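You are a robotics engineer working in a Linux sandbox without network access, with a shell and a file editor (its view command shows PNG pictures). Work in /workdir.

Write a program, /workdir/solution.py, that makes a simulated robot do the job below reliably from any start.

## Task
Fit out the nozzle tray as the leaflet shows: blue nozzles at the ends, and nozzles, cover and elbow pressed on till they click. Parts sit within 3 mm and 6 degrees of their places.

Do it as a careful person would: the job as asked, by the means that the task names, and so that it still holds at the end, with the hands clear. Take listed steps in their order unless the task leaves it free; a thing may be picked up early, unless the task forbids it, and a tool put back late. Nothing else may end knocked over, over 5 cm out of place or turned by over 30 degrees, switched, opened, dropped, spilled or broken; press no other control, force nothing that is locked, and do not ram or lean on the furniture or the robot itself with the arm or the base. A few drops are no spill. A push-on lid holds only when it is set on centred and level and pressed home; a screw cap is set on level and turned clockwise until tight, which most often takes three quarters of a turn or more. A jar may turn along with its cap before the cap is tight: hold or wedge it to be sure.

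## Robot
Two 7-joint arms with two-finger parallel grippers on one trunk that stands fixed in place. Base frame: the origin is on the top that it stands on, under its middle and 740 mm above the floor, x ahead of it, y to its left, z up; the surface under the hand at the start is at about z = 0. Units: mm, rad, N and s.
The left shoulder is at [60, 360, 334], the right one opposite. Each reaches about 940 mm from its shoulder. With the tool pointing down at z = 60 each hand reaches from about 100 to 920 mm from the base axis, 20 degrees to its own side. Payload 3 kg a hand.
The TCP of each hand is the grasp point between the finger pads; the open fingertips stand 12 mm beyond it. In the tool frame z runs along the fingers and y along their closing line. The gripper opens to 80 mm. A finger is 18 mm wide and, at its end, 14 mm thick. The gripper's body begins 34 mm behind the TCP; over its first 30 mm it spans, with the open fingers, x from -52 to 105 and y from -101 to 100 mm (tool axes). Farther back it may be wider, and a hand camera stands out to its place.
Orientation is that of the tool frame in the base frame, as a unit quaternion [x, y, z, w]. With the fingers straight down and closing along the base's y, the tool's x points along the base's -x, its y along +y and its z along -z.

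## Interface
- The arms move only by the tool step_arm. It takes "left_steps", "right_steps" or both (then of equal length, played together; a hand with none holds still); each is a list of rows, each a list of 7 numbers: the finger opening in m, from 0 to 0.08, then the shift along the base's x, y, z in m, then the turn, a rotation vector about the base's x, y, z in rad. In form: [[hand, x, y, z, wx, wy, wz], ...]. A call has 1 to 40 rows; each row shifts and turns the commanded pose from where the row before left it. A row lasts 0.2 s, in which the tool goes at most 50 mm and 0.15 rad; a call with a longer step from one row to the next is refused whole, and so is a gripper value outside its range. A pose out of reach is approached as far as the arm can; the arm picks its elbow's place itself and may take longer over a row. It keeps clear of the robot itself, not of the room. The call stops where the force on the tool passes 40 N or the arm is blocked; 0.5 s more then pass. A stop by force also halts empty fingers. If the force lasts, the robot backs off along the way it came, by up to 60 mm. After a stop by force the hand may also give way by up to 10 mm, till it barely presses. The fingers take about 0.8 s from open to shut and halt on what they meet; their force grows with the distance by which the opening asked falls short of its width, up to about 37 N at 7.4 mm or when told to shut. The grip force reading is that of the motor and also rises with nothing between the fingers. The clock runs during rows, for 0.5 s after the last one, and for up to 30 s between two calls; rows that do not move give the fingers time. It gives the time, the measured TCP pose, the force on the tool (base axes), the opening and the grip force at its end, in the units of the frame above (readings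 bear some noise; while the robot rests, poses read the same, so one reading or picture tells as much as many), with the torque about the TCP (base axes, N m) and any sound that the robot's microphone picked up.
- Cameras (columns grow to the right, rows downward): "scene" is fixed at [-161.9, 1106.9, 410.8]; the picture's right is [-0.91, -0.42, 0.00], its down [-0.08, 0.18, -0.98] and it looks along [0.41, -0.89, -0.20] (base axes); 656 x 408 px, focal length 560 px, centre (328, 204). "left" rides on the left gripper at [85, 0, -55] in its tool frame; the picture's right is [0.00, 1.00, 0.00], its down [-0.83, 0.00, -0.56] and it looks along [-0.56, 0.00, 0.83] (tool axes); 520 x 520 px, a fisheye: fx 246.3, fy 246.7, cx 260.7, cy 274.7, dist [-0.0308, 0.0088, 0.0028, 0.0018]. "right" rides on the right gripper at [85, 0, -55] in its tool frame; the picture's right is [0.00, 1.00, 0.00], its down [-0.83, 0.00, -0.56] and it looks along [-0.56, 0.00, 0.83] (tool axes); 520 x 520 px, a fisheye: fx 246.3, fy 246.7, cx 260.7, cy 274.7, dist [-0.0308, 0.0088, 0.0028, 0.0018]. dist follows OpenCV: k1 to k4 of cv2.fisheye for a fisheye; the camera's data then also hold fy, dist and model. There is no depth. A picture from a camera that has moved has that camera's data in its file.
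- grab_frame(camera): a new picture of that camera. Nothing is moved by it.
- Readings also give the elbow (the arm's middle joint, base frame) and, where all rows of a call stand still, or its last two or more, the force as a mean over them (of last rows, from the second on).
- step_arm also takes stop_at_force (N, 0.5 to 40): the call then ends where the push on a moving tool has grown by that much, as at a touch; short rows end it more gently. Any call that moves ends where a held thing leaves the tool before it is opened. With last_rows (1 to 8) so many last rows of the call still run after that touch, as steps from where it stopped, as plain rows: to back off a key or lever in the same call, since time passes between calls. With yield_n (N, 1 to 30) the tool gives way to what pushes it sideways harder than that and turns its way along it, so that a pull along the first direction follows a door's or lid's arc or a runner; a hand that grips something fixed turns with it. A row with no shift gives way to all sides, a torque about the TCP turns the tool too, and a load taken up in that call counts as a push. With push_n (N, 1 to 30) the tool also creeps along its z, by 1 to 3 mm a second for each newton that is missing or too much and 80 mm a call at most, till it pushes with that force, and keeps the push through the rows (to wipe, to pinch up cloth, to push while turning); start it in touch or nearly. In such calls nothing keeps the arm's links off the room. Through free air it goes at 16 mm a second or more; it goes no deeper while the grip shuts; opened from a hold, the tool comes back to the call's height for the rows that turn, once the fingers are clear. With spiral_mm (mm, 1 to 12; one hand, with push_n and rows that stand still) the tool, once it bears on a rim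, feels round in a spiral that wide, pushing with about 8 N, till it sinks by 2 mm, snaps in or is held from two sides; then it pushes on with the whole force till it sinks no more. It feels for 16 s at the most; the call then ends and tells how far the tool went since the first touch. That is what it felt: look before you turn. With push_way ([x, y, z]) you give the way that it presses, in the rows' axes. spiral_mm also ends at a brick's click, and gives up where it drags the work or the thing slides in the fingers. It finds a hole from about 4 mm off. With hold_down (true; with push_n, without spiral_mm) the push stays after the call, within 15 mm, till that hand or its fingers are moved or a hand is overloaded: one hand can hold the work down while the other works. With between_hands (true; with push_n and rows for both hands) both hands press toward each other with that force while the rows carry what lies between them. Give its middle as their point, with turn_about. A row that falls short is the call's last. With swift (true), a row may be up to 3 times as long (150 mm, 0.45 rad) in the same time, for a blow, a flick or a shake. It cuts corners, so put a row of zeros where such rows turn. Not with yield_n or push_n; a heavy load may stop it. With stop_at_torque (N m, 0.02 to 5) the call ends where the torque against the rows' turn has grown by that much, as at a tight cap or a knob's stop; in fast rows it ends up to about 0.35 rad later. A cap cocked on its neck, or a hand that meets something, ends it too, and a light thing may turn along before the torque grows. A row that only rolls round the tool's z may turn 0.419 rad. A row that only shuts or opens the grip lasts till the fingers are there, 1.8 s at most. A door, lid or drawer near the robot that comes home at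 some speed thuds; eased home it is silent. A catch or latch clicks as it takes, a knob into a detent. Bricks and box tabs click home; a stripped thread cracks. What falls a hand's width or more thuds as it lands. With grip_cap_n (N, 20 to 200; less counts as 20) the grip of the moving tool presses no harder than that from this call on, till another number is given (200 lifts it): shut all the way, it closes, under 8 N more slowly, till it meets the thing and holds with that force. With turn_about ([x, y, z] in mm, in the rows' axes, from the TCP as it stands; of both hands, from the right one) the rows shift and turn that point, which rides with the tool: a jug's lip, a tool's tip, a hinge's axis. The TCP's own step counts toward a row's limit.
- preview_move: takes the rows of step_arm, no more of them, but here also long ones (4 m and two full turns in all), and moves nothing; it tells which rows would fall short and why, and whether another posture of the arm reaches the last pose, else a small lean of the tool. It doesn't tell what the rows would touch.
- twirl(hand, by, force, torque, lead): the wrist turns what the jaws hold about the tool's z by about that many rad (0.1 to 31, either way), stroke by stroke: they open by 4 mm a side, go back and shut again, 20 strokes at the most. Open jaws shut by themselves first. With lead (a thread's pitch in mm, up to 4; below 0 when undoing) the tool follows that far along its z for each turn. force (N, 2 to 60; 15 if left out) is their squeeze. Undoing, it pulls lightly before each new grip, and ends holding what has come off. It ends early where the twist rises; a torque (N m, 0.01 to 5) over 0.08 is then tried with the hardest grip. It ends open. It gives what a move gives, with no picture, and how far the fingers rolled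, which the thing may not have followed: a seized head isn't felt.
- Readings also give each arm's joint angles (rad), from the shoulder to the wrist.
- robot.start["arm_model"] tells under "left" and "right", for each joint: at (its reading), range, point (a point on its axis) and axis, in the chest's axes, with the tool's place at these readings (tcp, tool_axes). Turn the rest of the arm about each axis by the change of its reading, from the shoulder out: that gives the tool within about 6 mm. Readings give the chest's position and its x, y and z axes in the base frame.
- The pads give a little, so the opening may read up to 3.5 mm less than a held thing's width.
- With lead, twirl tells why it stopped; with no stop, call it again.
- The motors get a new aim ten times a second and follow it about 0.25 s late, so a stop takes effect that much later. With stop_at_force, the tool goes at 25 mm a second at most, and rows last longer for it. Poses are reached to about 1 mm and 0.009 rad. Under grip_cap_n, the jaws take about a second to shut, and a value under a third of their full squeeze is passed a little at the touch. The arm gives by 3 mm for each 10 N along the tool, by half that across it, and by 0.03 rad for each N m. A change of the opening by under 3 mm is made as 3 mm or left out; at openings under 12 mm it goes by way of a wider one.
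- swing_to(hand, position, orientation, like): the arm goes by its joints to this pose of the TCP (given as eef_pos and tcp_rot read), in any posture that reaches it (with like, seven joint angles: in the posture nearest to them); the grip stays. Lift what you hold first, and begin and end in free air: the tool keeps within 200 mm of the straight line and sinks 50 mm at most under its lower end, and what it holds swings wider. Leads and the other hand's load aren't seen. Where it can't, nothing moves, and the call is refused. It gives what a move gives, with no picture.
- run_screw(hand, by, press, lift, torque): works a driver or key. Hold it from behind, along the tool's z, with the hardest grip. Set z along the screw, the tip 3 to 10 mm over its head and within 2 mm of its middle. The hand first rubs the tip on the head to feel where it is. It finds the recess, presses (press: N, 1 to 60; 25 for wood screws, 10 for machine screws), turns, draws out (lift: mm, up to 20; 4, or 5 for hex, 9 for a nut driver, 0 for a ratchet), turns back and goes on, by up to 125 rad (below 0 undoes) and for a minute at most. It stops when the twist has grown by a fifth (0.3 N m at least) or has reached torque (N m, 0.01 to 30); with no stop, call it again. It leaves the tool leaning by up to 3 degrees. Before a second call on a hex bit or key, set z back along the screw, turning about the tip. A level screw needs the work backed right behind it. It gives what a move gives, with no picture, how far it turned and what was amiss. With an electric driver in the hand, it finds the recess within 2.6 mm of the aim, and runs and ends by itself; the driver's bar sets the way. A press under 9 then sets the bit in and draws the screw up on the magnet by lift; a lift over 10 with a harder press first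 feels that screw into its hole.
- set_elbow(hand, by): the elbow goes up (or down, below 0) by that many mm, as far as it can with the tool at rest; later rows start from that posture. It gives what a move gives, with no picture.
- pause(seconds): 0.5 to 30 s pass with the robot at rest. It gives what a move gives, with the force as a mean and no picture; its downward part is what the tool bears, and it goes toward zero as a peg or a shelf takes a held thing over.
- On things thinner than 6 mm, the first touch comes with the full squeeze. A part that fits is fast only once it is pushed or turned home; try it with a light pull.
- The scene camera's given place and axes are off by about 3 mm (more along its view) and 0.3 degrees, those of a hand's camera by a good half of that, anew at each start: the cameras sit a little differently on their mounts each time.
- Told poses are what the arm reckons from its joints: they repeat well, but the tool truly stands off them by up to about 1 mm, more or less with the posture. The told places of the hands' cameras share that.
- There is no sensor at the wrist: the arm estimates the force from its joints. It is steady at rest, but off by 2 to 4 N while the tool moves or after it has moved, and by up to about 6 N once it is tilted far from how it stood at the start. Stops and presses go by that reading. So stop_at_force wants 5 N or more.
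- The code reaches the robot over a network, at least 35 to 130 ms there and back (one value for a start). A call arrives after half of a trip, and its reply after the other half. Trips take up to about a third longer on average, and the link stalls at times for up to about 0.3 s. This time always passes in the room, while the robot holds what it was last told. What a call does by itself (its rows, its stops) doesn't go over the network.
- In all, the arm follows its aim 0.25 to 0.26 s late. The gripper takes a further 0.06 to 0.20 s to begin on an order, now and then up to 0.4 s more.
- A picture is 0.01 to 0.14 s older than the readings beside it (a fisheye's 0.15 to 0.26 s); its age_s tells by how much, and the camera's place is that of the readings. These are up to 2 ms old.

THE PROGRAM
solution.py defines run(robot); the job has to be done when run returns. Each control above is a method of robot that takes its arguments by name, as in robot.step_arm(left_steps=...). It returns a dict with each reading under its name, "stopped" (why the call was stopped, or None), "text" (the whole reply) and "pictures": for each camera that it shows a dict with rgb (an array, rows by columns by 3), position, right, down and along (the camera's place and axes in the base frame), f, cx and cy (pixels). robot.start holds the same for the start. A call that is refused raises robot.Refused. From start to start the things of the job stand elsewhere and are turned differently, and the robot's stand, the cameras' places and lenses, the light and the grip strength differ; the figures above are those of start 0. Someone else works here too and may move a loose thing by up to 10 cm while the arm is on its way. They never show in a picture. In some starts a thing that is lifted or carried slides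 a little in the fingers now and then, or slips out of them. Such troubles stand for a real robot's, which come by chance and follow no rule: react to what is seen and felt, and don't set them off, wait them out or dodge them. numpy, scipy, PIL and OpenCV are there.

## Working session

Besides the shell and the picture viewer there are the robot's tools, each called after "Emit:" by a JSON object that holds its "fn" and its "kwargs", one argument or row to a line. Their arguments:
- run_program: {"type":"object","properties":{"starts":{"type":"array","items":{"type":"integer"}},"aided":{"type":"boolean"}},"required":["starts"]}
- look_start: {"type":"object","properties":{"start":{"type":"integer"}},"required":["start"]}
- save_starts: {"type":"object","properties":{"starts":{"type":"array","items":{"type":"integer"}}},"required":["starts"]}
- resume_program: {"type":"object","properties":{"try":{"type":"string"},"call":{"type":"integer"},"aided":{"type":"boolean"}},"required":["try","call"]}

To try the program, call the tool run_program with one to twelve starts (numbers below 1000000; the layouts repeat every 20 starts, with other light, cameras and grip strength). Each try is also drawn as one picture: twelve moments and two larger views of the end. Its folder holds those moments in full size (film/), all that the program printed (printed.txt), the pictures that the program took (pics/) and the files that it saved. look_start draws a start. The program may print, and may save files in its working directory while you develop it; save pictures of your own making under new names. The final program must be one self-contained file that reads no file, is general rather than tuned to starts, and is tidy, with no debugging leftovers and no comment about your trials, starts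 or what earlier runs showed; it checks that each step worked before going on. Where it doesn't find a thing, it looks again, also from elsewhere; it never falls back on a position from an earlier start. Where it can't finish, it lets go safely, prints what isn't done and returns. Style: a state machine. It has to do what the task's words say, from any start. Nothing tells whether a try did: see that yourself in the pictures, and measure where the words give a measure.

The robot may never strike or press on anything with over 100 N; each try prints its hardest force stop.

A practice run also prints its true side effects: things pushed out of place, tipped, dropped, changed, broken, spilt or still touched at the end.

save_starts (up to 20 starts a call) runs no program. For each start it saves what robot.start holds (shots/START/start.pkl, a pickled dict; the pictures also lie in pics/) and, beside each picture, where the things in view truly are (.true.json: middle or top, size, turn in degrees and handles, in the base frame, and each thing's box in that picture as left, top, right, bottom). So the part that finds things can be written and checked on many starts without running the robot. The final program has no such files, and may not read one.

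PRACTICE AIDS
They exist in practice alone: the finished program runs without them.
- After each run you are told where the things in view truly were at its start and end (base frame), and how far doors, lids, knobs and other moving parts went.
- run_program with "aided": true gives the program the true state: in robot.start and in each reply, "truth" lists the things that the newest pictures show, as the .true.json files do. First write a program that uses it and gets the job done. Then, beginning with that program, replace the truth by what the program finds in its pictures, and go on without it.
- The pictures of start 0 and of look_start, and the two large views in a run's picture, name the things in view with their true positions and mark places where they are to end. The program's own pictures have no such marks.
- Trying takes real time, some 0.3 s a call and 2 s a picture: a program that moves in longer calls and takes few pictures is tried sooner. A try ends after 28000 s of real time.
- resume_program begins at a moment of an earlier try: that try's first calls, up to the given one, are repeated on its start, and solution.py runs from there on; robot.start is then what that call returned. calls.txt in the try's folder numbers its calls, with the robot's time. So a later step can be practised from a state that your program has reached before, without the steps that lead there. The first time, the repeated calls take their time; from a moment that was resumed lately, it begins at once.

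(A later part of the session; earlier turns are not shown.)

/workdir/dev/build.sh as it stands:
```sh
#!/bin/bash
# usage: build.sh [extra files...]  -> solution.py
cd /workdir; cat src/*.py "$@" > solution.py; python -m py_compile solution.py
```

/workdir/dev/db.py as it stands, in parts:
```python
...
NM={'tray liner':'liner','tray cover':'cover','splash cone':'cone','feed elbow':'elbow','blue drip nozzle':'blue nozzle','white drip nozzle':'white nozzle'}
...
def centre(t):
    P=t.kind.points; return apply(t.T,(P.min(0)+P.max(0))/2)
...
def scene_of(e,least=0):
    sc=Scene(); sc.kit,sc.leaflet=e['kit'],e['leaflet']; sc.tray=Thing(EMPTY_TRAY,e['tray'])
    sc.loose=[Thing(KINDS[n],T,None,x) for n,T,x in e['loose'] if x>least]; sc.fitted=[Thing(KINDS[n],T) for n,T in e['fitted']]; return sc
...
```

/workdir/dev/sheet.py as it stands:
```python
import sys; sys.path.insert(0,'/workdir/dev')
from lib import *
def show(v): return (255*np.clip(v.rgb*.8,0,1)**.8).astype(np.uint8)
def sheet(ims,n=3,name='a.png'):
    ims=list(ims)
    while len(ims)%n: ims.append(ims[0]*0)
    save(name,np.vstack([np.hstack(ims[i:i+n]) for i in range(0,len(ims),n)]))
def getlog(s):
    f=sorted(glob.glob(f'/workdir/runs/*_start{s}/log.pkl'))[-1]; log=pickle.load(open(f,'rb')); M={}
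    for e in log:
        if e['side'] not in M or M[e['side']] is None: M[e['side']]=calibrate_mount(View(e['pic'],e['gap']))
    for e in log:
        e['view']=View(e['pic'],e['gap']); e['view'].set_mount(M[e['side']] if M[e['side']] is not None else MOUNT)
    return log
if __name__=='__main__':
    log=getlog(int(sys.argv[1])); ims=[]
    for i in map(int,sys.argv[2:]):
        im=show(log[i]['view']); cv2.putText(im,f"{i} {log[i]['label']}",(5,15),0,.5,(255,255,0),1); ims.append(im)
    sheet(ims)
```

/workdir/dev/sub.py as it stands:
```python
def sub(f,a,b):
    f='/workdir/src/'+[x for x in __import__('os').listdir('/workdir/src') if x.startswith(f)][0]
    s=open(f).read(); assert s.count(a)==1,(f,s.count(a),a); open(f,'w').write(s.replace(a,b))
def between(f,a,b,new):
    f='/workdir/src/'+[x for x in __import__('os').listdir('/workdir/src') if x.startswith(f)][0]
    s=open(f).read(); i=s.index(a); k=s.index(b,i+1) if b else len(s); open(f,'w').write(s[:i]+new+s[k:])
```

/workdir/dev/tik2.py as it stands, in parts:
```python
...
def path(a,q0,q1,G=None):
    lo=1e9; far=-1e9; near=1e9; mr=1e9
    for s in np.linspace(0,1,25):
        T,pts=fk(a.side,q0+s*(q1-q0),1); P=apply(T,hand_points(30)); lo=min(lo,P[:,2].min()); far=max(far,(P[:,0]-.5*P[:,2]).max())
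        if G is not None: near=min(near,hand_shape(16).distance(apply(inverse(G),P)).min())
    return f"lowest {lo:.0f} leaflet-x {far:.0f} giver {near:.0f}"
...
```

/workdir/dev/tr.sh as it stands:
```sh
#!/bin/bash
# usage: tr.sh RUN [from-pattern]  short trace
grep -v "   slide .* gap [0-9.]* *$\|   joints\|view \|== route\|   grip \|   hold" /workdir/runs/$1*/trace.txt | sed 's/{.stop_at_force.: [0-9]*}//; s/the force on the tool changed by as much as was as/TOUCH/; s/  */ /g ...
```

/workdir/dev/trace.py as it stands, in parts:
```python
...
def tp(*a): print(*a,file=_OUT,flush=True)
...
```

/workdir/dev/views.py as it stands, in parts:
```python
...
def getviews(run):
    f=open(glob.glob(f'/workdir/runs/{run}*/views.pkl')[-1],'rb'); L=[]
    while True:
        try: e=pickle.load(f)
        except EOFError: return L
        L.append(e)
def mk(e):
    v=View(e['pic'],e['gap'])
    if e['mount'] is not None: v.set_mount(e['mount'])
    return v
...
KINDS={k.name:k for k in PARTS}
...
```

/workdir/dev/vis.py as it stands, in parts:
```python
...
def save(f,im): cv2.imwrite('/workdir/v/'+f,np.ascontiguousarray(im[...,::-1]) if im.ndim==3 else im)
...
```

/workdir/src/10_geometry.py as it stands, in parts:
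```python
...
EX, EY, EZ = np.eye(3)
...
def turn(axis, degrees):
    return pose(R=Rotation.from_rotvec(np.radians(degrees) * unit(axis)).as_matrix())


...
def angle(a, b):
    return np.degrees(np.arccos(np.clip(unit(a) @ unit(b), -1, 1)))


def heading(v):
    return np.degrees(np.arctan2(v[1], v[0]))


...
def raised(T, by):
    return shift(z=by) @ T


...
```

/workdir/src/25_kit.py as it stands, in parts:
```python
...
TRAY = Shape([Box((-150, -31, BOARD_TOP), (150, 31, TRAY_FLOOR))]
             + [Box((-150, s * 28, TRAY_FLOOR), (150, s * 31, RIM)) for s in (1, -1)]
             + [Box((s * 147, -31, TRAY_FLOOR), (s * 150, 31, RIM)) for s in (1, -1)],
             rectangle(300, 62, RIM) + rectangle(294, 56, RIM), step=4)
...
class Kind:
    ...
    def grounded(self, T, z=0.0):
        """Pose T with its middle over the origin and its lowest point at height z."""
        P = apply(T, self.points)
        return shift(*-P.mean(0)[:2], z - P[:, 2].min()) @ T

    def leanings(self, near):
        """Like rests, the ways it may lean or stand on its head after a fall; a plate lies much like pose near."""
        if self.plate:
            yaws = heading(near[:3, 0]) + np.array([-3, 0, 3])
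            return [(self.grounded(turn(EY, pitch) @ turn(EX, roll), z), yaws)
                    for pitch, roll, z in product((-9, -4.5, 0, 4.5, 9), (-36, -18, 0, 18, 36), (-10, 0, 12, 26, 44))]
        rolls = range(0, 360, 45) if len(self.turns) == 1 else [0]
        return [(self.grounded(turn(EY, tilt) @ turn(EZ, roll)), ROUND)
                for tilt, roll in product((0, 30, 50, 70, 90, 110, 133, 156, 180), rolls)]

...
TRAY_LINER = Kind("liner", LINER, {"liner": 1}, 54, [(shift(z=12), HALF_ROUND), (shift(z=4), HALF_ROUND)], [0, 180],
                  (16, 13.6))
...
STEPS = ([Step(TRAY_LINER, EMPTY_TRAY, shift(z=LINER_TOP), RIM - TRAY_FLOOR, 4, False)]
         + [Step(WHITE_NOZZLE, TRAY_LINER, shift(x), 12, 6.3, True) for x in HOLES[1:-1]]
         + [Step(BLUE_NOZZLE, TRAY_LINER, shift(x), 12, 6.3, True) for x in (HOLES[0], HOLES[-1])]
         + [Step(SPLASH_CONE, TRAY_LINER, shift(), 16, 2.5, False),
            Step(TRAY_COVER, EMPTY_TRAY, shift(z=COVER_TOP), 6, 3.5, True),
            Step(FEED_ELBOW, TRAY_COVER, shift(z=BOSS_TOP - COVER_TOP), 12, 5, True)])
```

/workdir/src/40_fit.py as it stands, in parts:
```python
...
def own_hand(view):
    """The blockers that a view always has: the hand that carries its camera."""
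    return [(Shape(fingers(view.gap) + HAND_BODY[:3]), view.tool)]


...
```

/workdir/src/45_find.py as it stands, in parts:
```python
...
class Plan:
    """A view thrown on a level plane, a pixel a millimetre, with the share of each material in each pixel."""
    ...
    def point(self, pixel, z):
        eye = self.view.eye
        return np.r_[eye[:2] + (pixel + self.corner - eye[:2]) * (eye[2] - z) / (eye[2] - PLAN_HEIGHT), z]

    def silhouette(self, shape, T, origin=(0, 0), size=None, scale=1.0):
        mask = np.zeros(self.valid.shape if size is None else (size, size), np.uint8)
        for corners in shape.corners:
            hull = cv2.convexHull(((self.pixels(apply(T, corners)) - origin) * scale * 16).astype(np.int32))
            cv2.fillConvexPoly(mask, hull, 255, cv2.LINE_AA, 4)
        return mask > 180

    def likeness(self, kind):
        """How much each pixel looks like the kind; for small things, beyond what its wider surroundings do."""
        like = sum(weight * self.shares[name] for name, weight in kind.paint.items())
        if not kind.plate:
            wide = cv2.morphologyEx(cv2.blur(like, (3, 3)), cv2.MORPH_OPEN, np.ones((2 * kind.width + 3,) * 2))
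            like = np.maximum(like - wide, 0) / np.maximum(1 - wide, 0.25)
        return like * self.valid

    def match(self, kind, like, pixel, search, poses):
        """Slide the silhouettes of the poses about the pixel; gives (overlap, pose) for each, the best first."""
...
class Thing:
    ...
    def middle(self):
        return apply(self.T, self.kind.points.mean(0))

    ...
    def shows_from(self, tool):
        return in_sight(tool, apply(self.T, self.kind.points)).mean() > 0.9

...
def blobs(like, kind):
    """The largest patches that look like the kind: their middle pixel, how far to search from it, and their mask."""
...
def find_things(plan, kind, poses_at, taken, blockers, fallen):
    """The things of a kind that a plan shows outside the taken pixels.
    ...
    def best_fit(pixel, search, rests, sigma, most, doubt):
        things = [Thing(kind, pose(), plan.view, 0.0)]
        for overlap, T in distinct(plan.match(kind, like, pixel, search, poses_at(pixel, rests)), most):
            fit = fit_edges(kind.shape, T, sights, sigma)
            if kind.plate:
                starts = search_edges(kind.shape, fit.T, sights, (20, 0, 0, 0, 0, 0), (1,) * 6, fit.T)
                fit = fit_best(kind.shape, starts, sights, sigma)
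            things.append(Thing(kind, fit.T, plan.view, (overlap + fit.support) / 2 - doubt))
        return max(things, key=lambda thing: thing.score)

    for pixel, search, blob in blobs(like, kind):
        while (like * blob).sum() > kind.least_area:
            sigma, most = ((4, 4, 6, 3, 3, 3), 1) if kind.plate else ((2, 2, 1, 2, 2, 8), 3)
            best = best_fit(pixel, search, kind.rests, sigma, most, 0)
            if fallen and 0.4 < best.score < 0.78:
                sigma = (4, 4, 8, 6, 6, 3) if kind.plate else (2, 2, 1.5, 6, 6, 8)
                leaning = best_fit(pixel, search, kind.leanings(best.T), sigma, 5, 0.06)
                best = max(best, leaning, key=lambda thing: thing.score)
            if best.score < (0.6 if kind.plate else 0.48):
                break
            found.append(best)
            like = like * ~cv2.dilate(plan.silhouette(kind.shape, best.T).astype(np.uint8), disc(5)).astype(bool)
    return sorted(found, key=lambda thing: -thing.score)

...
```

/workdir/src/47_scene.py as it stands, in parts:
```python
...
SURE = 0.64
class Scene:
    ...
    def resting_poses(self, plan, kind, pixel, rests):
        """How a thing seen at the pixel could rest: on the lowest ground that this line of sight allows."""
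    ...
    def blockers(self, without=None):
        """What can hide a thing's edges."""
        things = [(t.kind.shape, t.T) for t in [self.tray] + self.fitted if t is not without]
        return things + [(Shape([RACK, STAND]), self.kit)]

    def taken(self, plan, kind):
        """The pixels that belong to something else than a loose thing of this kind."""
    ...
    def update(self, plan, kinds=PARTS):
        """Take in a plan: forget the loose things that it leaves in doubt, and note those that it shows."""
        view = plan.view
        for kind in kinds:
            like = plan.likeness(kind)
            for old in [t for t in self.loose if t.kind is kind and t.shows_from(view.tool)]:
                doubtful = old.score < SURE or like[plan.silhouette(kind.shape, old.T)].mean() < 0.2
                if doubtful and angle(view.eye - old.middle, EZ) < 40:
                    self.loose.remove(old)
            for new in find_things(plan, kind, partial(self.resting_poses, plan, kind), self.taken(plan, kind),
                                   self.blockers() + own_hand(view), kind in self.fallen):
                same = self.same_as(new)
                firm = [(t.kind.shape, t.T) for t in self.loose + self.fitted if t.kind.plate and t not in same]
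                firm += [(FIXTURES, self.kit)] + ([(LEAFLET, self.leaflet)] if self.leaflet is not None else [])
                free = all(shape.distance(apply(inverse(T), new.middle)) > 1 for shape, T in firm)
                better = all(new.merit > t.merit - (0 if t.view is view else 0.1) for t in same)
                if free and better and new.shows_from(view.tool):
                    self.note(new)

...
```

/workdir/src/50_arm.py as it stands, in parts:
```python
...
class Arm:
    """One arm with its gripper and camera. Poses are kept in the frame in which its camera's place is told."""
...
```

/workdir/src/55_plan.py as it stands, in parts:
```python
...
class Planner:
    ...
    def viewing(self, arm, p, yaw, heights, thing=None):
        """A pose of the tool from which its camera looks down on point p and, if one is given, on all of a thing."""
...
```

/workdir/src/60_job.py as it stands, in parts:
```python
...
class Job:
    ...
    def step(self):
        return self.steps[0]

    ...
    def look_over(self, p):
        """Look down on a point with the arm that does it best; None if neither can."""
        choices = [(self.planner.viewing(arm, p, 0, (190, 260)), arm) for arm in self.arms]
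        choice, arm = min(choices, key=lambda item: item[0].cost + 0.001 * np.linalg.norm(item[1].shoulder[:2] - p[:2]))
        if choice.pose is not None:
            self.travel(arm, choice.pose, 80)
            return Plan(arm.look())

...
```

View /workdir/runs/051_start32/film.png

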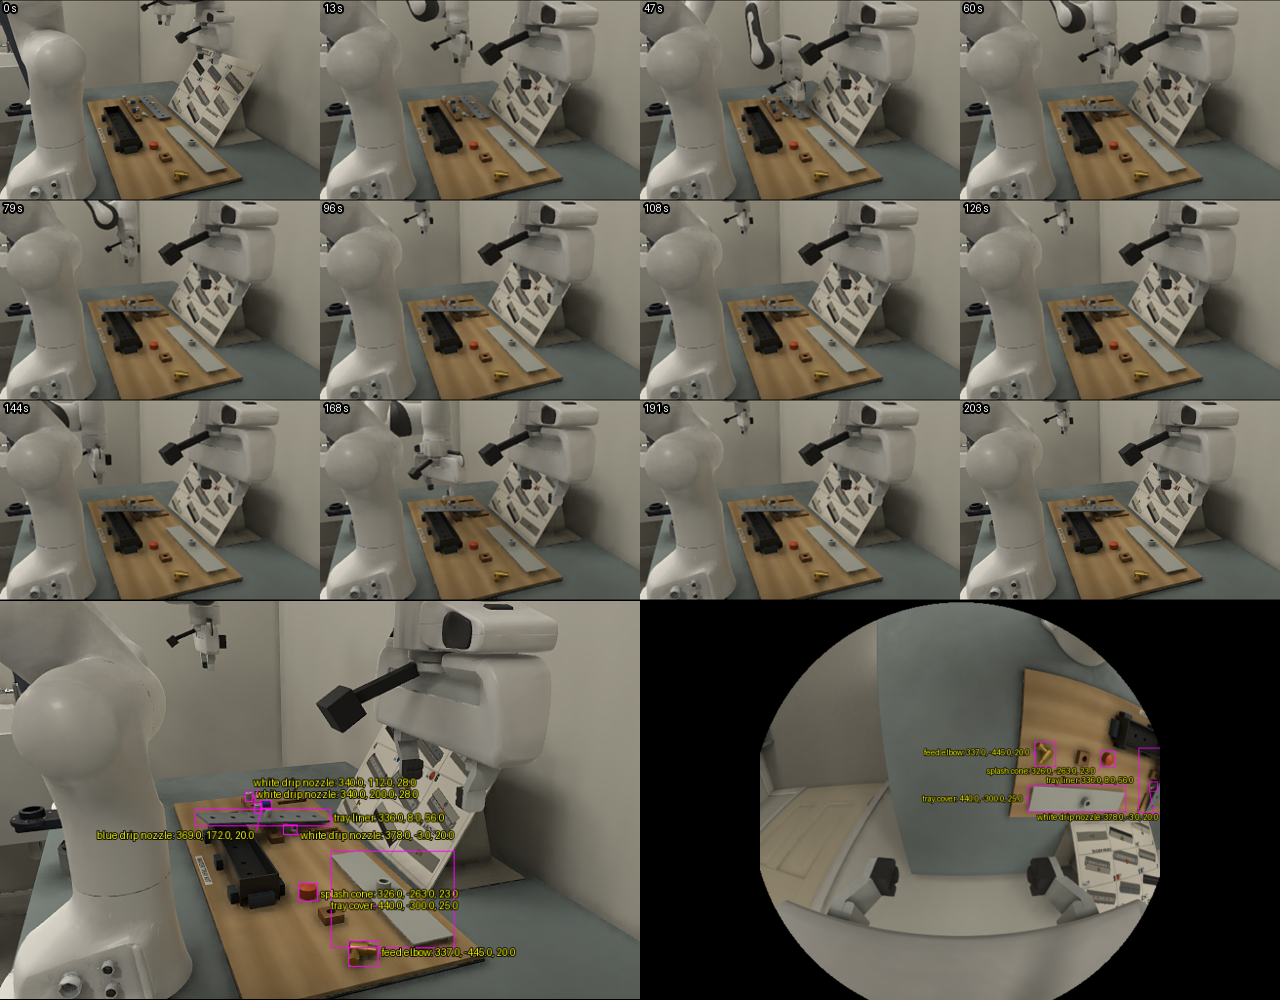

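```bash
cd /workdir; dev/tr.sh 051_start32 | head -70; cat dev/views.py
```

```text
== survey [liner] t=0.0 call=0
 fit find_kit None sup 0.66 at [250.8 -110.8 0. ] d [0.3 -0.3 0. ]
== choose [liner] t=14.9 call=10
 part [443.5 79. 21.2] up=True sc=0.84 grip left cost 0.4 w13.6 o26 at [443.5 79. 38.6] yaw 0 lean 0 room 3.6 cpu 0.0
== inspect [liner] t=14.9 call=10
 part [440.8 79.7 21.9] up=True sc=0.94 grip left cost 0.4 w13.6 o26 at [440.7 79.7 39.4] yaw 0 lean 0 room 3.8 cpu 1.6
== approach [liner] t=39.4 call=12
 fit approach liner sup 0.96 at [440.9 80. 23.5] d [0.1 0.3 0.1] ERR [0.9 0.1 -0.5] tilt 0.3/0 yaw 90.0/-90.0
== pick [liner] t=42.5 call=14
 feel left at [441.7 80.5 40. ] goal [441. 80. 39.5] F [0.4, 0.9, 1.4] gap 26.0 
== present [liner] t=49.6 call=18
 INJECT drop liner [330. 6. 122.]
 !! Trouble the left arm was halted: injected drop
== recover [liner] t=55.0 call=21
== search [liner] t=57.6 call=23
== choose [liner] t=60.2 call=25
 part [440.9 80. 22. ] up=True sc=0.94 grip left cost 0.4 w13.6 o26 at [441. 80. 39.5] yaw 0 lean 0 room 17.5 cpu 0.0
== search [liner] t=60.2 call=25
== choose [liner] t=69.2 call=27
 part [440.9 80. 22. ] up=True sc=0.94 grip left cost 0.4 w13.6 o26 at [441. 80. 39.5] yaw 0 lean 0 room 17.5 cpu 0.0
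== search [liner] t=69.2 call=27
== choose [liner] t=79.5 call=29
 part [440.9 80. 22. ] up=True sc=0.94 grip left cost 0.4 w13.6 o26 at [441. 80. 39.5] yaw 0 lean 0 room 17.5 cpu 0.0
== search [liner] t=79.5 call=29
== choose [liner] t=87.6 call=32
 part [440.9 80. 22. ] up=True sc=0.94 grip left cost 0.4 w13.6 o26 at [441. 80. 39.5] yaw 0 lean 0 room 17.5 cpu 0.0
== search [liner] t=87.6 call=32
== choose [liner] t=97.5 call=35
 part [440.9 80. 22. ] up=True sc=0.94 grip left cost 0.4 w13.6 o26 at [441. 80. 39.5] yaw 0 lean 0 room 17.5 cpu 0.0
== search [liner] t=97.5 call=35
== choose [liner] t=103.6 call=38
 part [440.9 80. 22. ] up=True sc=0.94 grip left cost 0.4 w13.6 o26 at [441. 80. 39.5] yaw 0 lean 0 room 17.5 cpu 0.0
== search [liner] t=103.6 call=38
== choose [liner] t=111.5 call=41
 part [440.9 80. 22. ] up=True sc=0.94 grip left cost 0.4 w13.6 o26 at [441. 80. 39.5] yaw 0 lean 0 room 17.5 cpu 0.0
== search [liner] t=111.5 call=41
== choose [liner] t=120.4 call=44
 part [440.9 80. 22. ] up=True sc=0.94 grip left cost 0.4 w13.6 o26 at [441. 80. 39.5] yaw 0 lean 0 room 17.5 cpu 0.0
== search [liner] t=120.4 call=44
== choose [liner] t=127.9 call=47
 part [440.9 80. 22. ] up=True sc=0.94 grip left cost 0.4 w13.6 o26 at [441. 80. 39.5] yaw 0 lean 0 room 17.5 cpu 0.0
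== search [liner] t=127.9 call=47
== choose [liner] t=134.9 call=50
 part [440.9 80. 22. ] up=True sc=0.94 grip left cost 0.4 w13.6 o26 at [441. 80. 39.5] yaw 0 lean 0 room 17.5 cpu 0.0
== search [liner] t=134.9 call=50
== choose [liner] t=144.3 call=53
 part [440.9 80. 22. ] up=True sc=0.94 grip left cost 0.4 w13.6 o26 at [441. 80. 39.5] yaw 0 lean 0 room 17.5 cpu 0.0
== search [liner] t=144.3 call=53
== choose [liner] t=156.0 call=56
 part [440.9 80. 22. ] up=True sc=0.94 grip left cost 0.4 w13.6 o26 at [441. 80. 39.5] yaw 0 lean 0 room 17.5 cpu 0.0
== search [liner] t=156.0 call=56
== choose [liner] t=168.0 call=59
 part [440.9 80. 22. ] up=True sc=0.94 grip left cost 0.4 w13.6 o26 at [441. 80. 39.5] yaw 0 lean 0 room 17.5 cpu 0.0
== search [liner] t=168.0 call=59
== choose [liner] t=178.8 call=61
 part [440.9 80. 22. ] up=True sc=0.94 grip left cost 0.4 w13.6 o26 at [441. 80. 39.5] yaw 0 lean 0 room 17.5 cpu 0.0
== search [liner] t=178.8 call=61
== choose [liner] t=187.0 call=64
 part [440.9 80. 22. ] up=True sc=0.94 grip left cost 0.4 w13.6 o26 at [441. 80. 39.5] yaw 0 lean 0 room 17.5 cpu 0.0
== search [liner] t=187.0 call=64
== choose [liner] t=192.6 call=67
 part [440.9 80. 22. ] up=True sc=0.94 grip left cost 0.4 w13.6 o26 at [441. 80. 39.5] yaw 0 lean 0 room 17.5 cpu 0.0
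== search [liner] t=192.6 call=67
== choose [liner] t=199.2 call=70
 part [440.9 80. 22. ] up=True sc=0.94 grip left cost 0.4 w13.6 o26 at [441. 80. 39.5] yaw 0 lean 0 room 17.5 cpu 0.0
== search [liner] t=199.2 call=70
== finish [liner] t=199.2 call=70
END 203.3 ['liner', 'white nozzle', 'white nozzle', 'white nozzle', 'white nozzle', 'blue nozzle', 'blue nozzle', 'cone', 'cover', 'elbow']
from sheet import *
def getviews(run):
    f=open(glob.glob(f'/workdir/runs/{run}*/views.pkl')[-1],'rb'); L=[]
    while True:
        try: e=pickle.load(f)
        except EOFError: return L
        L.append(e)
def mk(e):
    v=View(e['pic'],e['gap'])
    if e['mount'] is not None: v.set_mount(e['mount'])
    return v
def rect(v,T,w,h,s,gam=.5):
    a,b=np.meshgrid((np.arange(int(w*s))-w*s/2)/s,-(np.arange(int(h*s))-h*s/2)/s)
    P=apply(T,np.stack([a,b,0*a],-1)); return (255*np.clip(v.sample(v.project(P))*.8,0,1)**gam).astype(np.uint8)
KINDS={k.name:k for k in PARTS}
def overlay(e,v=None):
    v=v or mk(e); im=cv2.resize(show(v),None,fx=2,fy=2,interpolation=cv2.INTER_CUBIC)
    def dr(shape,T,c):
        P,_=visible_outline(shape,T,v)
        for u in v.project(apply(T,P)): cv2.circle(im,tuple(int(round(2*a+.5)) for a in u),0,c,-1)
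    for n,T,_ in e['loose'] or []: dr(KINDS[n].shape,T,(0,255,0))
    if e['hold'] is not None: dr(KINDS[e['part'][0]].shape,v.tool@e['hold'],(255,0,255))
    return im
if __name__=='__main__':
    L=getviews(sys.argv[1]); ims=[]
    for i in map(int,sys.argv[2:]):
        im=show(mk(L[i])); cv2.putText(im,f"{i} {L[i]['side']} {L[i]['label']}",(5,15),0,.5,(255,255,0),1); ims.append(im[:440])
    sheet(ims,min(3,len(ims)))
```

```bash
cd /workdir/dev; python views.py 051_start32 9 10 11; python - <<'EOF'
from db import *
L=getviews('051_start32')
print([t for t in L[10]['truth'] if 'liner' in t['name']])
e=L[10]
for i in (9,10,11,12,13):
    sc=scene_of(L[i]); sc.fallen={TRAY_LINER}; v=mk(L[i]); p=Plan(v); k=TRAY_LINER
    like=p.likeness(k)*~sc.taken(p,k)
    for pixel,search,blob in blobs(like,k):
        m=p.match(k,like,pixel,search,sc.resting_poses(p,k,pixel,k.rests))
        print(i,p.point(pixel,20).round(),search,(like*blob).sum(),round(m[0][0],2),heading(m[0][1][:3,0]))
    for t in find_things(p,k,partial(sc.resting_poses,p,k),sc.taken(p,k),sc.blockers()+own_hand(v),True): print('  found',t.middle.round(),t.score,t.shows_from(v.tool))
    if i==10: save(np.hstack([(255*like).astype(np.uint8),(255*p.likeness(k)).astype(np.uint8)]),'../v/b.png') if 0 else cv2.imwrite('../v/b.png',np.hstack([(255*like).astype(np.uint8),(255*p.likeness(k)).astype(np.uint8)]))
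EOF
```

```text
[{'name': 'tray liner', 'centre': [336.0, 8.0, 56.0], 'size': [292.0, 54.0, 20.0], 'yaw': -161.0, 'tilt': 14, 'foot_top_z': [12.0, 100.0]}]
9 [371.  19.  20.] 92 9067.664 0.56 20.999999999979
10 [388.  10.  20.] 80 5980.0356 0.41 35.99999999996399
11 [394.  45.  20.] 81 5674.9067 0.35 5.999999999993999
```

View /workdir/v/a.png

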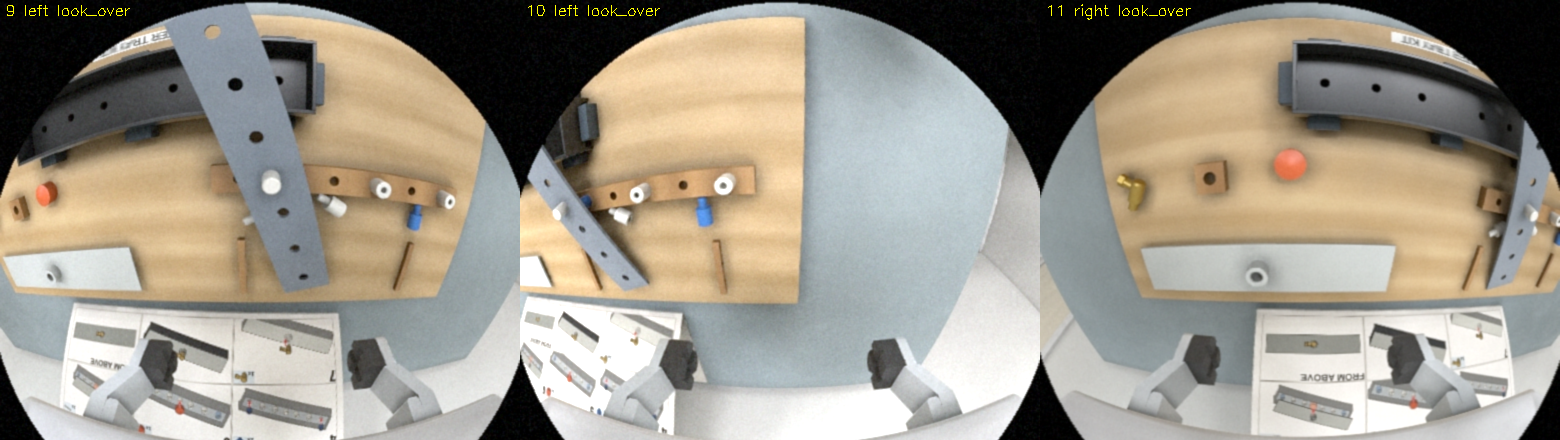

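```bash
cd /workdir; for d in runs/0[3-5]*; do if [ -f $d/trace.txt ]; then grep -B12 "held thing left" $d/trace.txt | grep -v "!!" | awk -v d=$d '/^==/{s=$2" "$3" "$4} /held thing left/{print d, s, $0}' | cut -c1-170; fi; done; echo; grep -h "   hold " runs/0[45]*/trace.txt | python3 -c "
import sys,re
for l in sys.stdin:
    v=[float(x) for x in re.findall(r'-?\d+\.?\d*',l)]
    if max(map(abs,v[3:6]))>2.5 or abs(v[7])>5: print(l.strip())
"; ls runs | grep -c "^0[45]"
```

```text
runs/033_start28 present [blue nozzle]    slide right  at [292.8 103.8 122.2] goal [239.9  49.4 122. ] F [-0.5, 1.9, -0.3] gap 0.0  the held thing left the tool; the comm
runs/040_start28 present [white nozzle]    slide left  at [336.7 -66.5 229.8] goal [ 220.8 -164.7  122. ] F [0.8, -0.1, 1.1] gap 0.0 thud the held thing left the tool; th
runs/040_start28 hand_over [white nozzle]    slide right  at [420.3 -10.6 127.9] goal [410. -60. 135.] F [1.3, -1.0, 1.5] gap 0.0 thud the held thing left the tool; the c
runs/044_start28 hand_over [blue nozzle]    slide right  at [408.2 -24.5 131.4] goal [410. -60. 135.] F [1.2, 1.3, 0.9] gap 0.0  the held thing left the tool; the command
runs/044_start49 lay_down [white nozzle]    slide right  at [364.6 264.2 122.2] goal [360.3 -53.9  41.5] F [1.1, 0.6, 0.8] gap 0.0  the held thing left the tool; the comm
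runs/044_start58 hand_over [white nozzle]    slide right  at [406.4  11.5 125.2] goal [410. -60. 135.] F [-0.1, 0.7, 3.4] gap 0.0  the held thing left the tool; the comma
runs/044_start58 pick [elbow] t=922.4    slide left  at [ 337.6 -371.2   58.7] goal [ 337.6 -370.6   59.1] F [-0.3, 0.5, -0.8] gap 21.1  the held thing left the tool; the
runs/044_start58 hand_over [elbow] t=1014.4    slide right  at [399.5  -1.3 128.2] goal [410. -60. 135.] F [0.2, 0.1, 3.9] gap 0.0 thud the held thing left the tool; the 
runs/047_start58 lay_down [white nozzle]    slide right  at [322.1  92.3 122.7] goal [428.2  32.3  41.1] F [-2.5, -0.8, 2.8] gap 0.0 thud the held thing left the tool; th
runs/049_start25 lay_down [white nozzle]    follow2 left  at [392.3  47.5 122.5] goal [440.4  30.2  41.8] F [-1.7, -1.3, -0.2] gap 0.0  the held thing left the tool; the 
runs/049_start26 lay_down [blue nozzle]    follow2 right  at [371.3  94.8 121.8] goal [419.8  10.3  43.7] F [1.1, -1.3, 0.2] gap 0.0 thud the held thing left the tool; th
runs/049_start26 present [elbow] t=1221.5    follow2 right  at [323.8  29.  136.8] goal [249.7  26.2 122. ] F [2.7, -2.1, 0.3] gap 0.0 thud the held thing left the tool; 
runs/049_start31     follow2 left  at [407.1 -32.5 152.6] goal [407.2 -32.9 152.8] F [0.0, -1.0, 0.1] gap 0.0 thud the held thing left the tool; the commanded pose i 
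runs/051_start31 lay_down [blue nozzle]    slide right  at [342.1 136.6 122.9] goal [427.8  31.3  41.4] F [1.1, 3.0, 0.9] gap 0.0 thud the held thing left the tool; the c

hold [ 2.7 -0.2 20.6] change [ 2.4  0.  -0.2] [0.1 5.2 0.2]
hold [-0.6  0.1 15.9] change [-0.8 -0.  -4. ] [-0.4 -0.1  0.2]
hold [ 3.8  0.  17.8] change [ 5.7  0.3 -3.3] [-0.3 15.6  1.3]
hold [-1.  -0.  20.4] change [-4.7 -0.1  2.7] [  0.  -11.6  -0. ]
hold [ 3.4 -0.1 17.5] change [ 4.3  0.1 -3. ] [-0.1 10.9  0.4]
hold [-0.6 -0.3 19.8] change [-3.9 -0.2  2.3] [ 0.2 -8.4 -0.6]
hold [ 2.4 -0.3 16.1] change [ 1.1 -0.2 -1.4] [ 0.1  5.8 -0.7]
hold [-1.5 -0.2 18.2] change [-3.9  0.1  2.1] [ 0.  -6.8 -0.3]
hold [-3.1 -0.3 21. ] change [-3.6 -0.3  0.5] [  0.6 -11.5   2.3]
hold [-0.   0.  20.4] change [0.  0.  3.7] [ 0.  -5.2  7.8]
hold [ 3.6  0.4 17.2] change [ 4.1  0.6 -3. ] [-1.1  7.4  4. ]
hold [ 4.4  0.  15.8] change [ 0.7 -0.3 -1.4] [ 0.2 -5.1 -1.6]
hold [10.6 -0.3 13.4] change [ 6.2 -0.4 -2.4] [ 0.4 24.1 -2. ]
hold [ 0.5 -0.  18. ] change [ 0.2  0.1 -2.6] [ 0.1 -3.7 -0.2]
hold [ 1.   0.1 19.9] change [0.3 0.2 3.6] [-0.1  0.1  4.2]
hold [ 0.3  0.1 19.7] change [-0.2  0.1  3.3] [-0.1 -0.2  8.1]
34
```

```bash
cd /workdir; cat > /tmp/ed.py <<'EOF'
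from sub import *
sub('25_', '''            return [(self.grounded(turn(EY, pitch) @ turn(EX, roll), z), yaws)
                    for pitch, roll, z in product((-9, -4.5, 0, 4.5, 9), (-36, -18, 0, 18, 36), (-10, 0, 12, 26, 44))]
''', '''            slopes = product(range(-20, 21, 5), range(-36, 37, 18), (-10, 0, 12, 26, 44))
            return [(self.grounded(turn(EY, pitch) @ turn(EX, roll), z), yaws) for pitch, roll, z in slopes]
''')
sub('47_', '''        if kind.plate:
            known.append((TRAY, self.kit))
        else:
''', '''        if kind.plate:
            known += [] if kind in self.fallen else [(TRAY, self.kit)]
        else:
''')
sub('47_', '''                doubtful = old.score < SURE or like[plan.silhouette(kind.shape, old.T)].mean() < 0.2
                if doubtful and angle(view.eye - old.middle, EZ) < 40:
                    self.loose.remove(old)
''', '''                if angle(view.eye - old.middle, EZ) < 40:
                    inside = plan.silhouette(kind.shape, old.T)
                    if old.score < SURE or like[inside].sum() < 0.2 * inside.sum():
                        self.loose.remove(old)
''')
sub('45_', '''            if fallen and 0.4 < best.score < 0.78:
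''', '''            if fallen and (0.15 if kind.plate else 0.4) < best.score < 0.78:
''')
sub('60_', '''        choices = [(self.planner.viewing(arm, p, 0, (190, 260)), arm) for arm in self.arms]
''', '''        heights = (290, 230) if self.step.kind.plate else (190, 260)
        choices = [(self.planner.viewing(arm, p, 0, heights), arm) for arm in self.arms]
''')
EOF
cd dev; PYTHONPATH=. python /tmp/ed.py; cat > tfall.py <<'EOF'
from db import *
# fallen plates: every look_over / inspect view after a drop
for r in sys.argv[1:]:
    L=getviews(r)
    for i,e in enumerate(L):
        if e['label'] not in('look_over','inspect') or not e['part'] or not KINDS[e['part'][0]].plate or i<8: continue
        k=KINDS[e['part'][0]]; tr=[t for t in e['truth'] if NM.get(t['name'])==k.name]
        if not tr: continue
        t=tr[0]; sc=scene_of(e); sc.loose=[x for x in sc.loose if x.kind is not k]; sc.fallen={k}; v=mk(e); t0=time.time()
        sc.update(Plan(v),[k]); f=[x for x in sc.loose if x.kind is k]
        print(r,i,e['label'],v.tool[:3,3].round(),k.name,t['centre'],t['yaw'],t['tilt'],'|',[f"{(centre(x)-t['centre']).round(1)} yaw {heading(x.T[:3,0]):.0f} tilt {angle(x.T[:3,2],EZ):.0f} sc {x.score:.2f}" for x in f],f'{time.time()-t0:.1f}s')
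EOF
python tfall.py 051_start32 051_start30 051_start25 051_start31 049_start26
```

```text
051_start32 8 look_over [390.   6. 190.] liner [336.0, 8.0, 56.0] -161.0 14 | [] 1.0s
051_start32 9 look_over [381.   1. 190.] liner [336.0, 8.0, 56.0] -161.0 14 | ['[ 0.3 -0.3 -0.5] yaw 19 tilt 13 sc 0.83'] 5.7s
051_start32 10 look_over [380. 250. 190.] liner [336.0, 8.0, 56.0] -161.0 14 | [] 4.8s
051_start32 11 look_over [ 380. -250.  190.] liner [336.0, 8.0, 56.0] -161.0 14 | [] 4.3s
051_start32 12 look_over [380. 480. 190.] liner [336.0, 8.0, 56.0] -161.0 14 | [] 0.2s
051_start32 13 look_over [ 380. -480.  190.] liner [336.0, 8.0, 56.0] -161.0 14 | [] 0.2s
051_start32 14 look_over [520. 130. 189.] liner [336.0, 8.0, 56.0] -161.0 14 | [] 5.2s
051_start32 15 look_over [ 521. -129.  190.] liner [336.0, 8.0, 56.0] -161.0 14 | [] 0.2s
051_start32 16 look_over [521. 400. 189.] liner [336.0, 8.0, 56.0] -161.0 14 | [] 0.2s
051_start32 17 look_over [ 521. -399.  190.] liner [336.0, 8.0, 56.0] -161.0 14 | [] 0.2s
051_start32 18 look_over [200.  -0. 191.] liner [336.0, 8.0, 56.0] -161.0 14 | [] 0.2s
051_start32 19 look_over [247. 170. 189.] liner [336.0, 8.0, 56.0] -161.0 14 | [] 0.2s
051_start32 20 look_over [ 247. -171.  190.] liner [336.0, 8.0, 56.0] -161.0 14 | [] 0.2s
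051_start32 21 look_over [210. 646. 190.] liner [336.0, 8.0, 56.0] -161.0 14 | [] 0.2s
051_start32 22 look_over [ 210. -646.  190.] liner [336.0, 8.0, 56.0] -161.0 14 | [] 0.2s
051_start32 23 look_over [420. 680. 190.] liner [336.0, 8.0, 56.0] -161.0 14 | [] 0.2s
051_start32 24 look_over [ 420. -680.  189.] liner [336.0, 8.0, 56.0] -161.0 14 | [] 0.2s
051_start30 8 look_over [500.  81. 190.] liner [440.0, 81.0, 30.0] -94.0 0 | ['[-0.3 -0.2 -0.8] yaw 86 tilt 1 sc 0.93'] 0.9s
051_start30 9 inspect [500.  77. 105.] liner [440.0, 81.0, 30.0] -94.0 0 | ['[-0.3 -0.4 -0.4] yaw 86 tilt 0 sc 0.93'] 0.7s
051_start30 84 inspect [ 382. -301.  105.] cover [440.0, -300.0, 25.0] -90.0 0 | ['[-0.6  0.3 -2.2] yaw 90 tilt 0 sc 0.86'] 0.9s
051_start25 83 inspect [ 381. -300.  104.] cover [440.0, -300.0, 25.0] -90.0 0 | ['[ 0.1 -0.3 -2.4] yaw 90 tilt 0 sc 0.87'] 1.0s
051_start25 85 look_over [ 399. -236.  190.] cover [342.0, -235.0, 29.0] -89.0 2 | ['[ 1.5  0.1 -0.7] yaw 91 tilt 2 sc 0.91'] 1.3s
051_start25 86 inspect [ 314. -235.  105.] cover [342.0, -235.0, 29.0] -89.0 2 | ['[-1.  -0.2 -1.9] yaw 91 tilt 2 sc 0.84'] 0.9s
051_start31 86 inspect [ 381. -302.  105.] cover [440.0, -300.0, 25.0] -90.0 0 | ['[ 0.1 -0.4 -1.5] yaw 90 tilt 0 sc 0.84'] 0.9s
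051_start31 88 look_over [ 497. -301.  190.] cover [440.0, -300.0, 25.0] -90.0 0 | ['[ 0.4 -1.3 -0.8] yaw 90 tilt 0 sc 0.89'] 1.1s
051_start31 89 inspect [ 380. -302.  103.] cover [440.0, -300.0, 25.0] -90.0 0 | ['[-0.  -0.2 -1.3] yaw 90 tilt 0 sc 0.84'] 1.0s
049_start26 81 inspect [ 500. -191.  105.] cover [440.0, -200.0, 25.0] -90.0 0 | ['[-1.5  0.5 -1.1] yaw 90 tilt 0 sc 0.89'] 1.0s
049_start26 83 look_over [ 441. -183.  190.] cover [381.0, -183.0, 25.0] -74.0 0 | ['[-1.8  0.3 -1.2] yaw 106 tilt 0 sc 0.91'] 1.1s
049_start26 84 inspect [ 436. -166.  105.] cover [381.0, -183.0, 25.0] -74.0 0 | ['[-1.5 -0.3 -1.3] yaw 106 tilt 0 sc 0.90'] 0.9s
```

```bash
cd /workdir; cat > dev/inject_plates.py <<'EOF'

# dev only: only the plates, dropped at random
STEPS[:]=[s for s in STEPS if s.kind.plate]
_RNG=[None]; _fol2=Arm.follow; _DROPPED={}
def follow2(self,path,opening=None,**o):
    j=_JOB[0]
    if _RNG[0] is None: _RNG[0]=np.random.default_rng(int(abs(self.robot.start['left_eef_pos'][0]*10+self.robot.start['right_eef_pos'][1]*1000))+SEED)
    if j and j.holder is self and len(path)>3 and not o and opening is None and sys._getframe(2).f_code.co_name=='go' and sys._getframe(3).f_code.co_name in('travel','present'):
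        k=j.part.kind
        if _RNG[0].random()<0.65 and _DROPPED.get(len(j.steps),0)<3:
            _DROPPED[len(j.steps)]=_DROPPED.get(len(j.steps),0)+1
            n=int(_RNG[0].integers(max(1,len(path)//3),len(path)-1)); _fol2(self,path[:n]+[path[n-1]]); tp('   INJECT drop',k.name,self.aim[:3,3].round())
            _fol2(self,[self.aim],self.gap+12); r=_fol2(self,[raised(self.aim,1)],0); r['halted']='injected drop'; return r
    return _fol2(self,path,opening,**o)
Arm.follow=follow2
SEED=0
EOF
dev/build.sh dev/trace.py dev/inject_plates.py
```

```text
(no output)
```

Emit:
{"fn": "run_program", "kwargs": {
  "starts": [32,34,35,39],
  "aided": true
}}

```text
start 32: the program ran to its end; ended at 528 s after 156 calls; force stops 0; side effects: none; picture: runs/052_start32/film.png
truly, at the start (base frame, mm): tray liner middle [440.0, 80.0, 30.0], turned -90.0 degrees; splash cone middle [326.0, -263.0, 23.0], turned 93.0 degrees; white drip nozzle middle [340.0, 200.0, 28.0], turned -90.0 degrees; white drip nozzle middle [340.0, 112.0, 28.0], turned -90.0 degrees; blue drip nozzle middle [369.0, 171.0, 20.0], turned -178.0 degrees; white drip nozzle middle [365.0, 67.0, 20.0], turned -120.0 degrees; white drip nozzle middle [380.0, -2.0, 20.0], turned -63.0 degrees; blue drip nozzle middle [340.0, 24.0, 28.0], turned -90.0 degrees; tray cover middle [440.0, -300.0, 25.0], turned -90.0 degrees; feed elbow middle [337.0, -445.0, 20.0], turned -121.0 degrees; tray leaflet middle [615.0, -104.0, 133.0], turned -91.0 degrees; tray kit board middle [335.0, -110.0, 16.0], turned -90.0 degrees; nozzle tray middle [250.0, -110.0, 35.0], turned -90.0 degrees
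truly, at the end (base frame, mm): tray liner middle [250.0, -110.0, 40.0], turned 90.0 degrees; splash cone middle [326.0, -263.0, 23.0], turned 93.0 degrees; white drip nozzle middle [340.0, 200.0, 28.0], turned -90.0 degrees; white drip nozzle middle [340.0, 112.0, 28.0], turned -90.0 degrees; blue drip nozzle middle [369.0, 172.0, 20.0], turned 92.0 degrees; white drip nozzle middle [364.0, 68.0, 20.0], turned 150.0 degrees; white drip nozzle middle [378.0, -3.0, 20.0], turned -152.0 degrees; blue drip nozzle middle [340.0, 24.0, 28.0], turned -90.0 degrees; tray cover middle [440.0, -300.0, 25.0], turned -90.0 degrees; feed elbow middle [337.0, -445.0, 20.0], turned -121.0 degrees
liner: the left arm was halted: injected drop
liner: the left arm was halted: injected drop
liner: it is not where it was seen
liner: it is not where it was seen
liner: it is not where it was seen
liner: it is not where it was seen
No liner is to be seen within reach.
Not done: liner, cover

start 34: the program ran to its end; ended at 488 s after 143 calls; force stops 0; side effects: none; picture: runs/052_start34/film.png
truly, at the start (base frame, mm): tray liner middle [440.0, 180.0, 30.0], turned -90.0 degrees; splash cone middle [334.0, -192.0, 23.0], turned -27.0 degrees; white drip nozzle middle [367.0, 291.0, 20.0], turned -142.0 degrees; white drip nozzle middle [387.0, 238.0, 20.0], turned -118.0 degrees; blue drip nozzle middle [311.0, 276.0, 20.0], turned -121.0 degrees; white drip nozzle middle [340.0, 168.0, 28.0], turned -90.0 degrees; white drip nozzle middle [353.0, 22.0, 20.0], turned 45.0 degrees; blue drip nozzle middle [360.0, 47.0, 20.0], turned -161.0 degrees; tray cover middle [440.0, -200.0, 25.0], turned -90.0 degrees; feed elbow middle [368.0, -310.0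, 20.0], turned -116.0 degrees; tray leaflet middle [618.0, -9.0, 133.0], turned -91.0 degrees; tray kit board middle [335.0, -10.0, 16.0], turned -90.0 degrees
truly, at the end (base frame, mm): tray liner middle [249.0, -11.0, 40.0], turned 90.0 degrees; splash cone middle [334.0, -192.0, 23.0], turned -27.0 degrees; white drip nozzle middle [368.0, 290.0, 20.0], turned -52.0 degrees; white drip nozzle middle [386.0, 239.0, 20.0], turned 153.0 degrees; blue drip nozzle middle [310.0, 277.0, 20.0], turned 149.0 degrees; white drip nozzle middle [340.0, 168.0, 28.0], turned -90.0 degrees; white drip nozzle middle [351.0, 23.0, 20.0], turned 134.0 degrees; blue drip nozzle middle [360.0, 49.0, 20.0], turned 110.0 degrees; tray cover middle [316.0, -113.0, 62.0], turned -4.0 degrees; feed elbow middle [368.0, -310.0, 20.0], turned -116.0 degrees
liner: the left arm was halted: injected drop
liner: the left arm was halted: injected drop
liner: the left arm was halted: injected drop
cover: the right arm was halted: injected drop
No cover is to be seen within reach.
Not done: cover

start 35: the program ran to its end; ended at 484 s after 149 calls; force stops 0; side effects: none; picture: runs/052_start35/film.png
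truly, at the start (base frame, mm): tray liner middle [440.0, 80.0, 30.0], turned -90.0 degrees; splash cone middle [340.0, -123.0, 23.0], turned 92.0 degrees; white drip nozzle middle [355.0, 238.0, 20.0], turned 83.0 degrees; white drip nozzle middle [380.0, 115.0, 20.0], turned -152.0 degrees; blue drip nozzle middle [378.0, 162.0, 20.0], turned -56.0 degrees; white drip nozzle middle [340.0, 68.0, 28.0], turned -90.0 degrees; white drip nozzle middle [327.0, -79.0, 20.0], turned 176.0 degrees; blue drip nozzle middle [340.0, 24.0, 28.0], turned -90.0 degrees; tray cover middle [440.0, -300.0, 25.0], turned -90.0 degrees; feed elbow middle [335.0, -350.0, 31.0], turned -90.0 degrees; tray leaflet middle [621.0, -159.0, 133.0], turned -93.0 degrees
truly, at the end (base frame, mm): splash cone middle [340.0, -123.0, 23.0], turned 92.0 degrees; white drip nozzle middle [355.0, 238.0, 20.0], turned 83.0 degrees; white drip nozzle middle [380.0, 115.0, 20.0], turned -152.0 degrees; blue drip nozzle middle [378.0, 162.0, 20.0], turned -56.0 degrees; white drip nozzle middle [340.0, 68.0, 28.0], turned -90.0 degrees; white drip nozzle middle [327.0, -79.0, 20.0], turned 176.0 degrees; blue drip nozzle middle [340.0, 24.0, 28.0], turned -90.0 degrees; tray cover middle [250.0, -110.0, 66.0], turned -90.0 degrees; feed elbow middle [335.0, -350.0, 31.0], turned -90.0 degrees
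liner: the left arm was halted: injected drop
liner: the left arm was halted: injected drop
liner: the left arm was halted: injected drop
cover: the left arm was halted: injected drop
No cover is to be seen within reach.
Not done: cover

start 39: the program ran to its end; ended at 544 s after 143 calls; force stops 0; side effects: none; picture: runs/052_start39/film.png
truly, at the start (base frame, mm): tray liner middle [440.0, 80.0, 30.0], turned -90.0 degrees; splash cone middle [332.0, -193.0, 23.0], turned -156.0 degrees; white drip nozzle middle [347.0, 240.0, 20.0], turned -74.0 degrees; white drip nozzle middle [340.0, 112.0, 28.0], turned -90.0 degrees; blue drip nozzle middle [374.0, 137.0, 20.0], turned 60.0 degrees; white drip nozzle middle [388.0, 76.0, 20.0], turned -19.0 degrees; white drip nozzle middle [359.0, -79.0, 20.0], turned -41.0 degrees; blue drip nozzle middle [380.0, 28.0, 20.0], turned 55.0 degrees; tray cover middle [440.0, -300.0, 25.0], turned -90.0 degrees; feed elbow middle [384.0, -352.0, 20.0], turned -85.0 degrees; tray leaflet middle [614.0, -61.0, 133.0], turned -90.0 degrees; tray kit board middle [335.0, -110.0, 16.0], turned -90.0 degrees; nozzle tray middle [250.0, -110.0, 35.0], turned -90.0 degrees
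truly, at the end (base frame, mm): tray liner middle [250.0, -109.0, 40.0], turned 90.0 degrees; splash cone middle [332.0, -193.0, 23.0], turned -156.0 degrees; white drip nozzle middle [346.0, 240.0, 20.0], turned -163.0 degrees; white drip nozzle middle [340.0, 112.0, 28.0], turned -90.0 degrees; blue drip nozzle middle [372.0, 138.0, 20.0], turned 149.0 degrees; white drip nozzle middle [387.0, 75.0, 20.0], turned -108.0 degrees; white drip nozzle middle [358.0, -80.0, 20.0], turned -130.0 degrees; blue drip nozzle middle [378.0, 29.0, 20.0], turned 145.0 degrees; tray cover middle [440.0, -300.0, 25.0], turned -90.0 degrees; feed elbow middle [384.0, -352.0, 20.0], turned -85.0 degrees
liner: the left arm was halted: injected drop
liner: the left arm was halted: injected drop
liner: it is not where it was seen
liner: it is not where it was seen
liner: it is not where it was seen
liner: it is not where it was seen
liner: it is not where it was seen
liner: it is not under the hand
liner: it is not where it was seen
Not done: liner, cover
```

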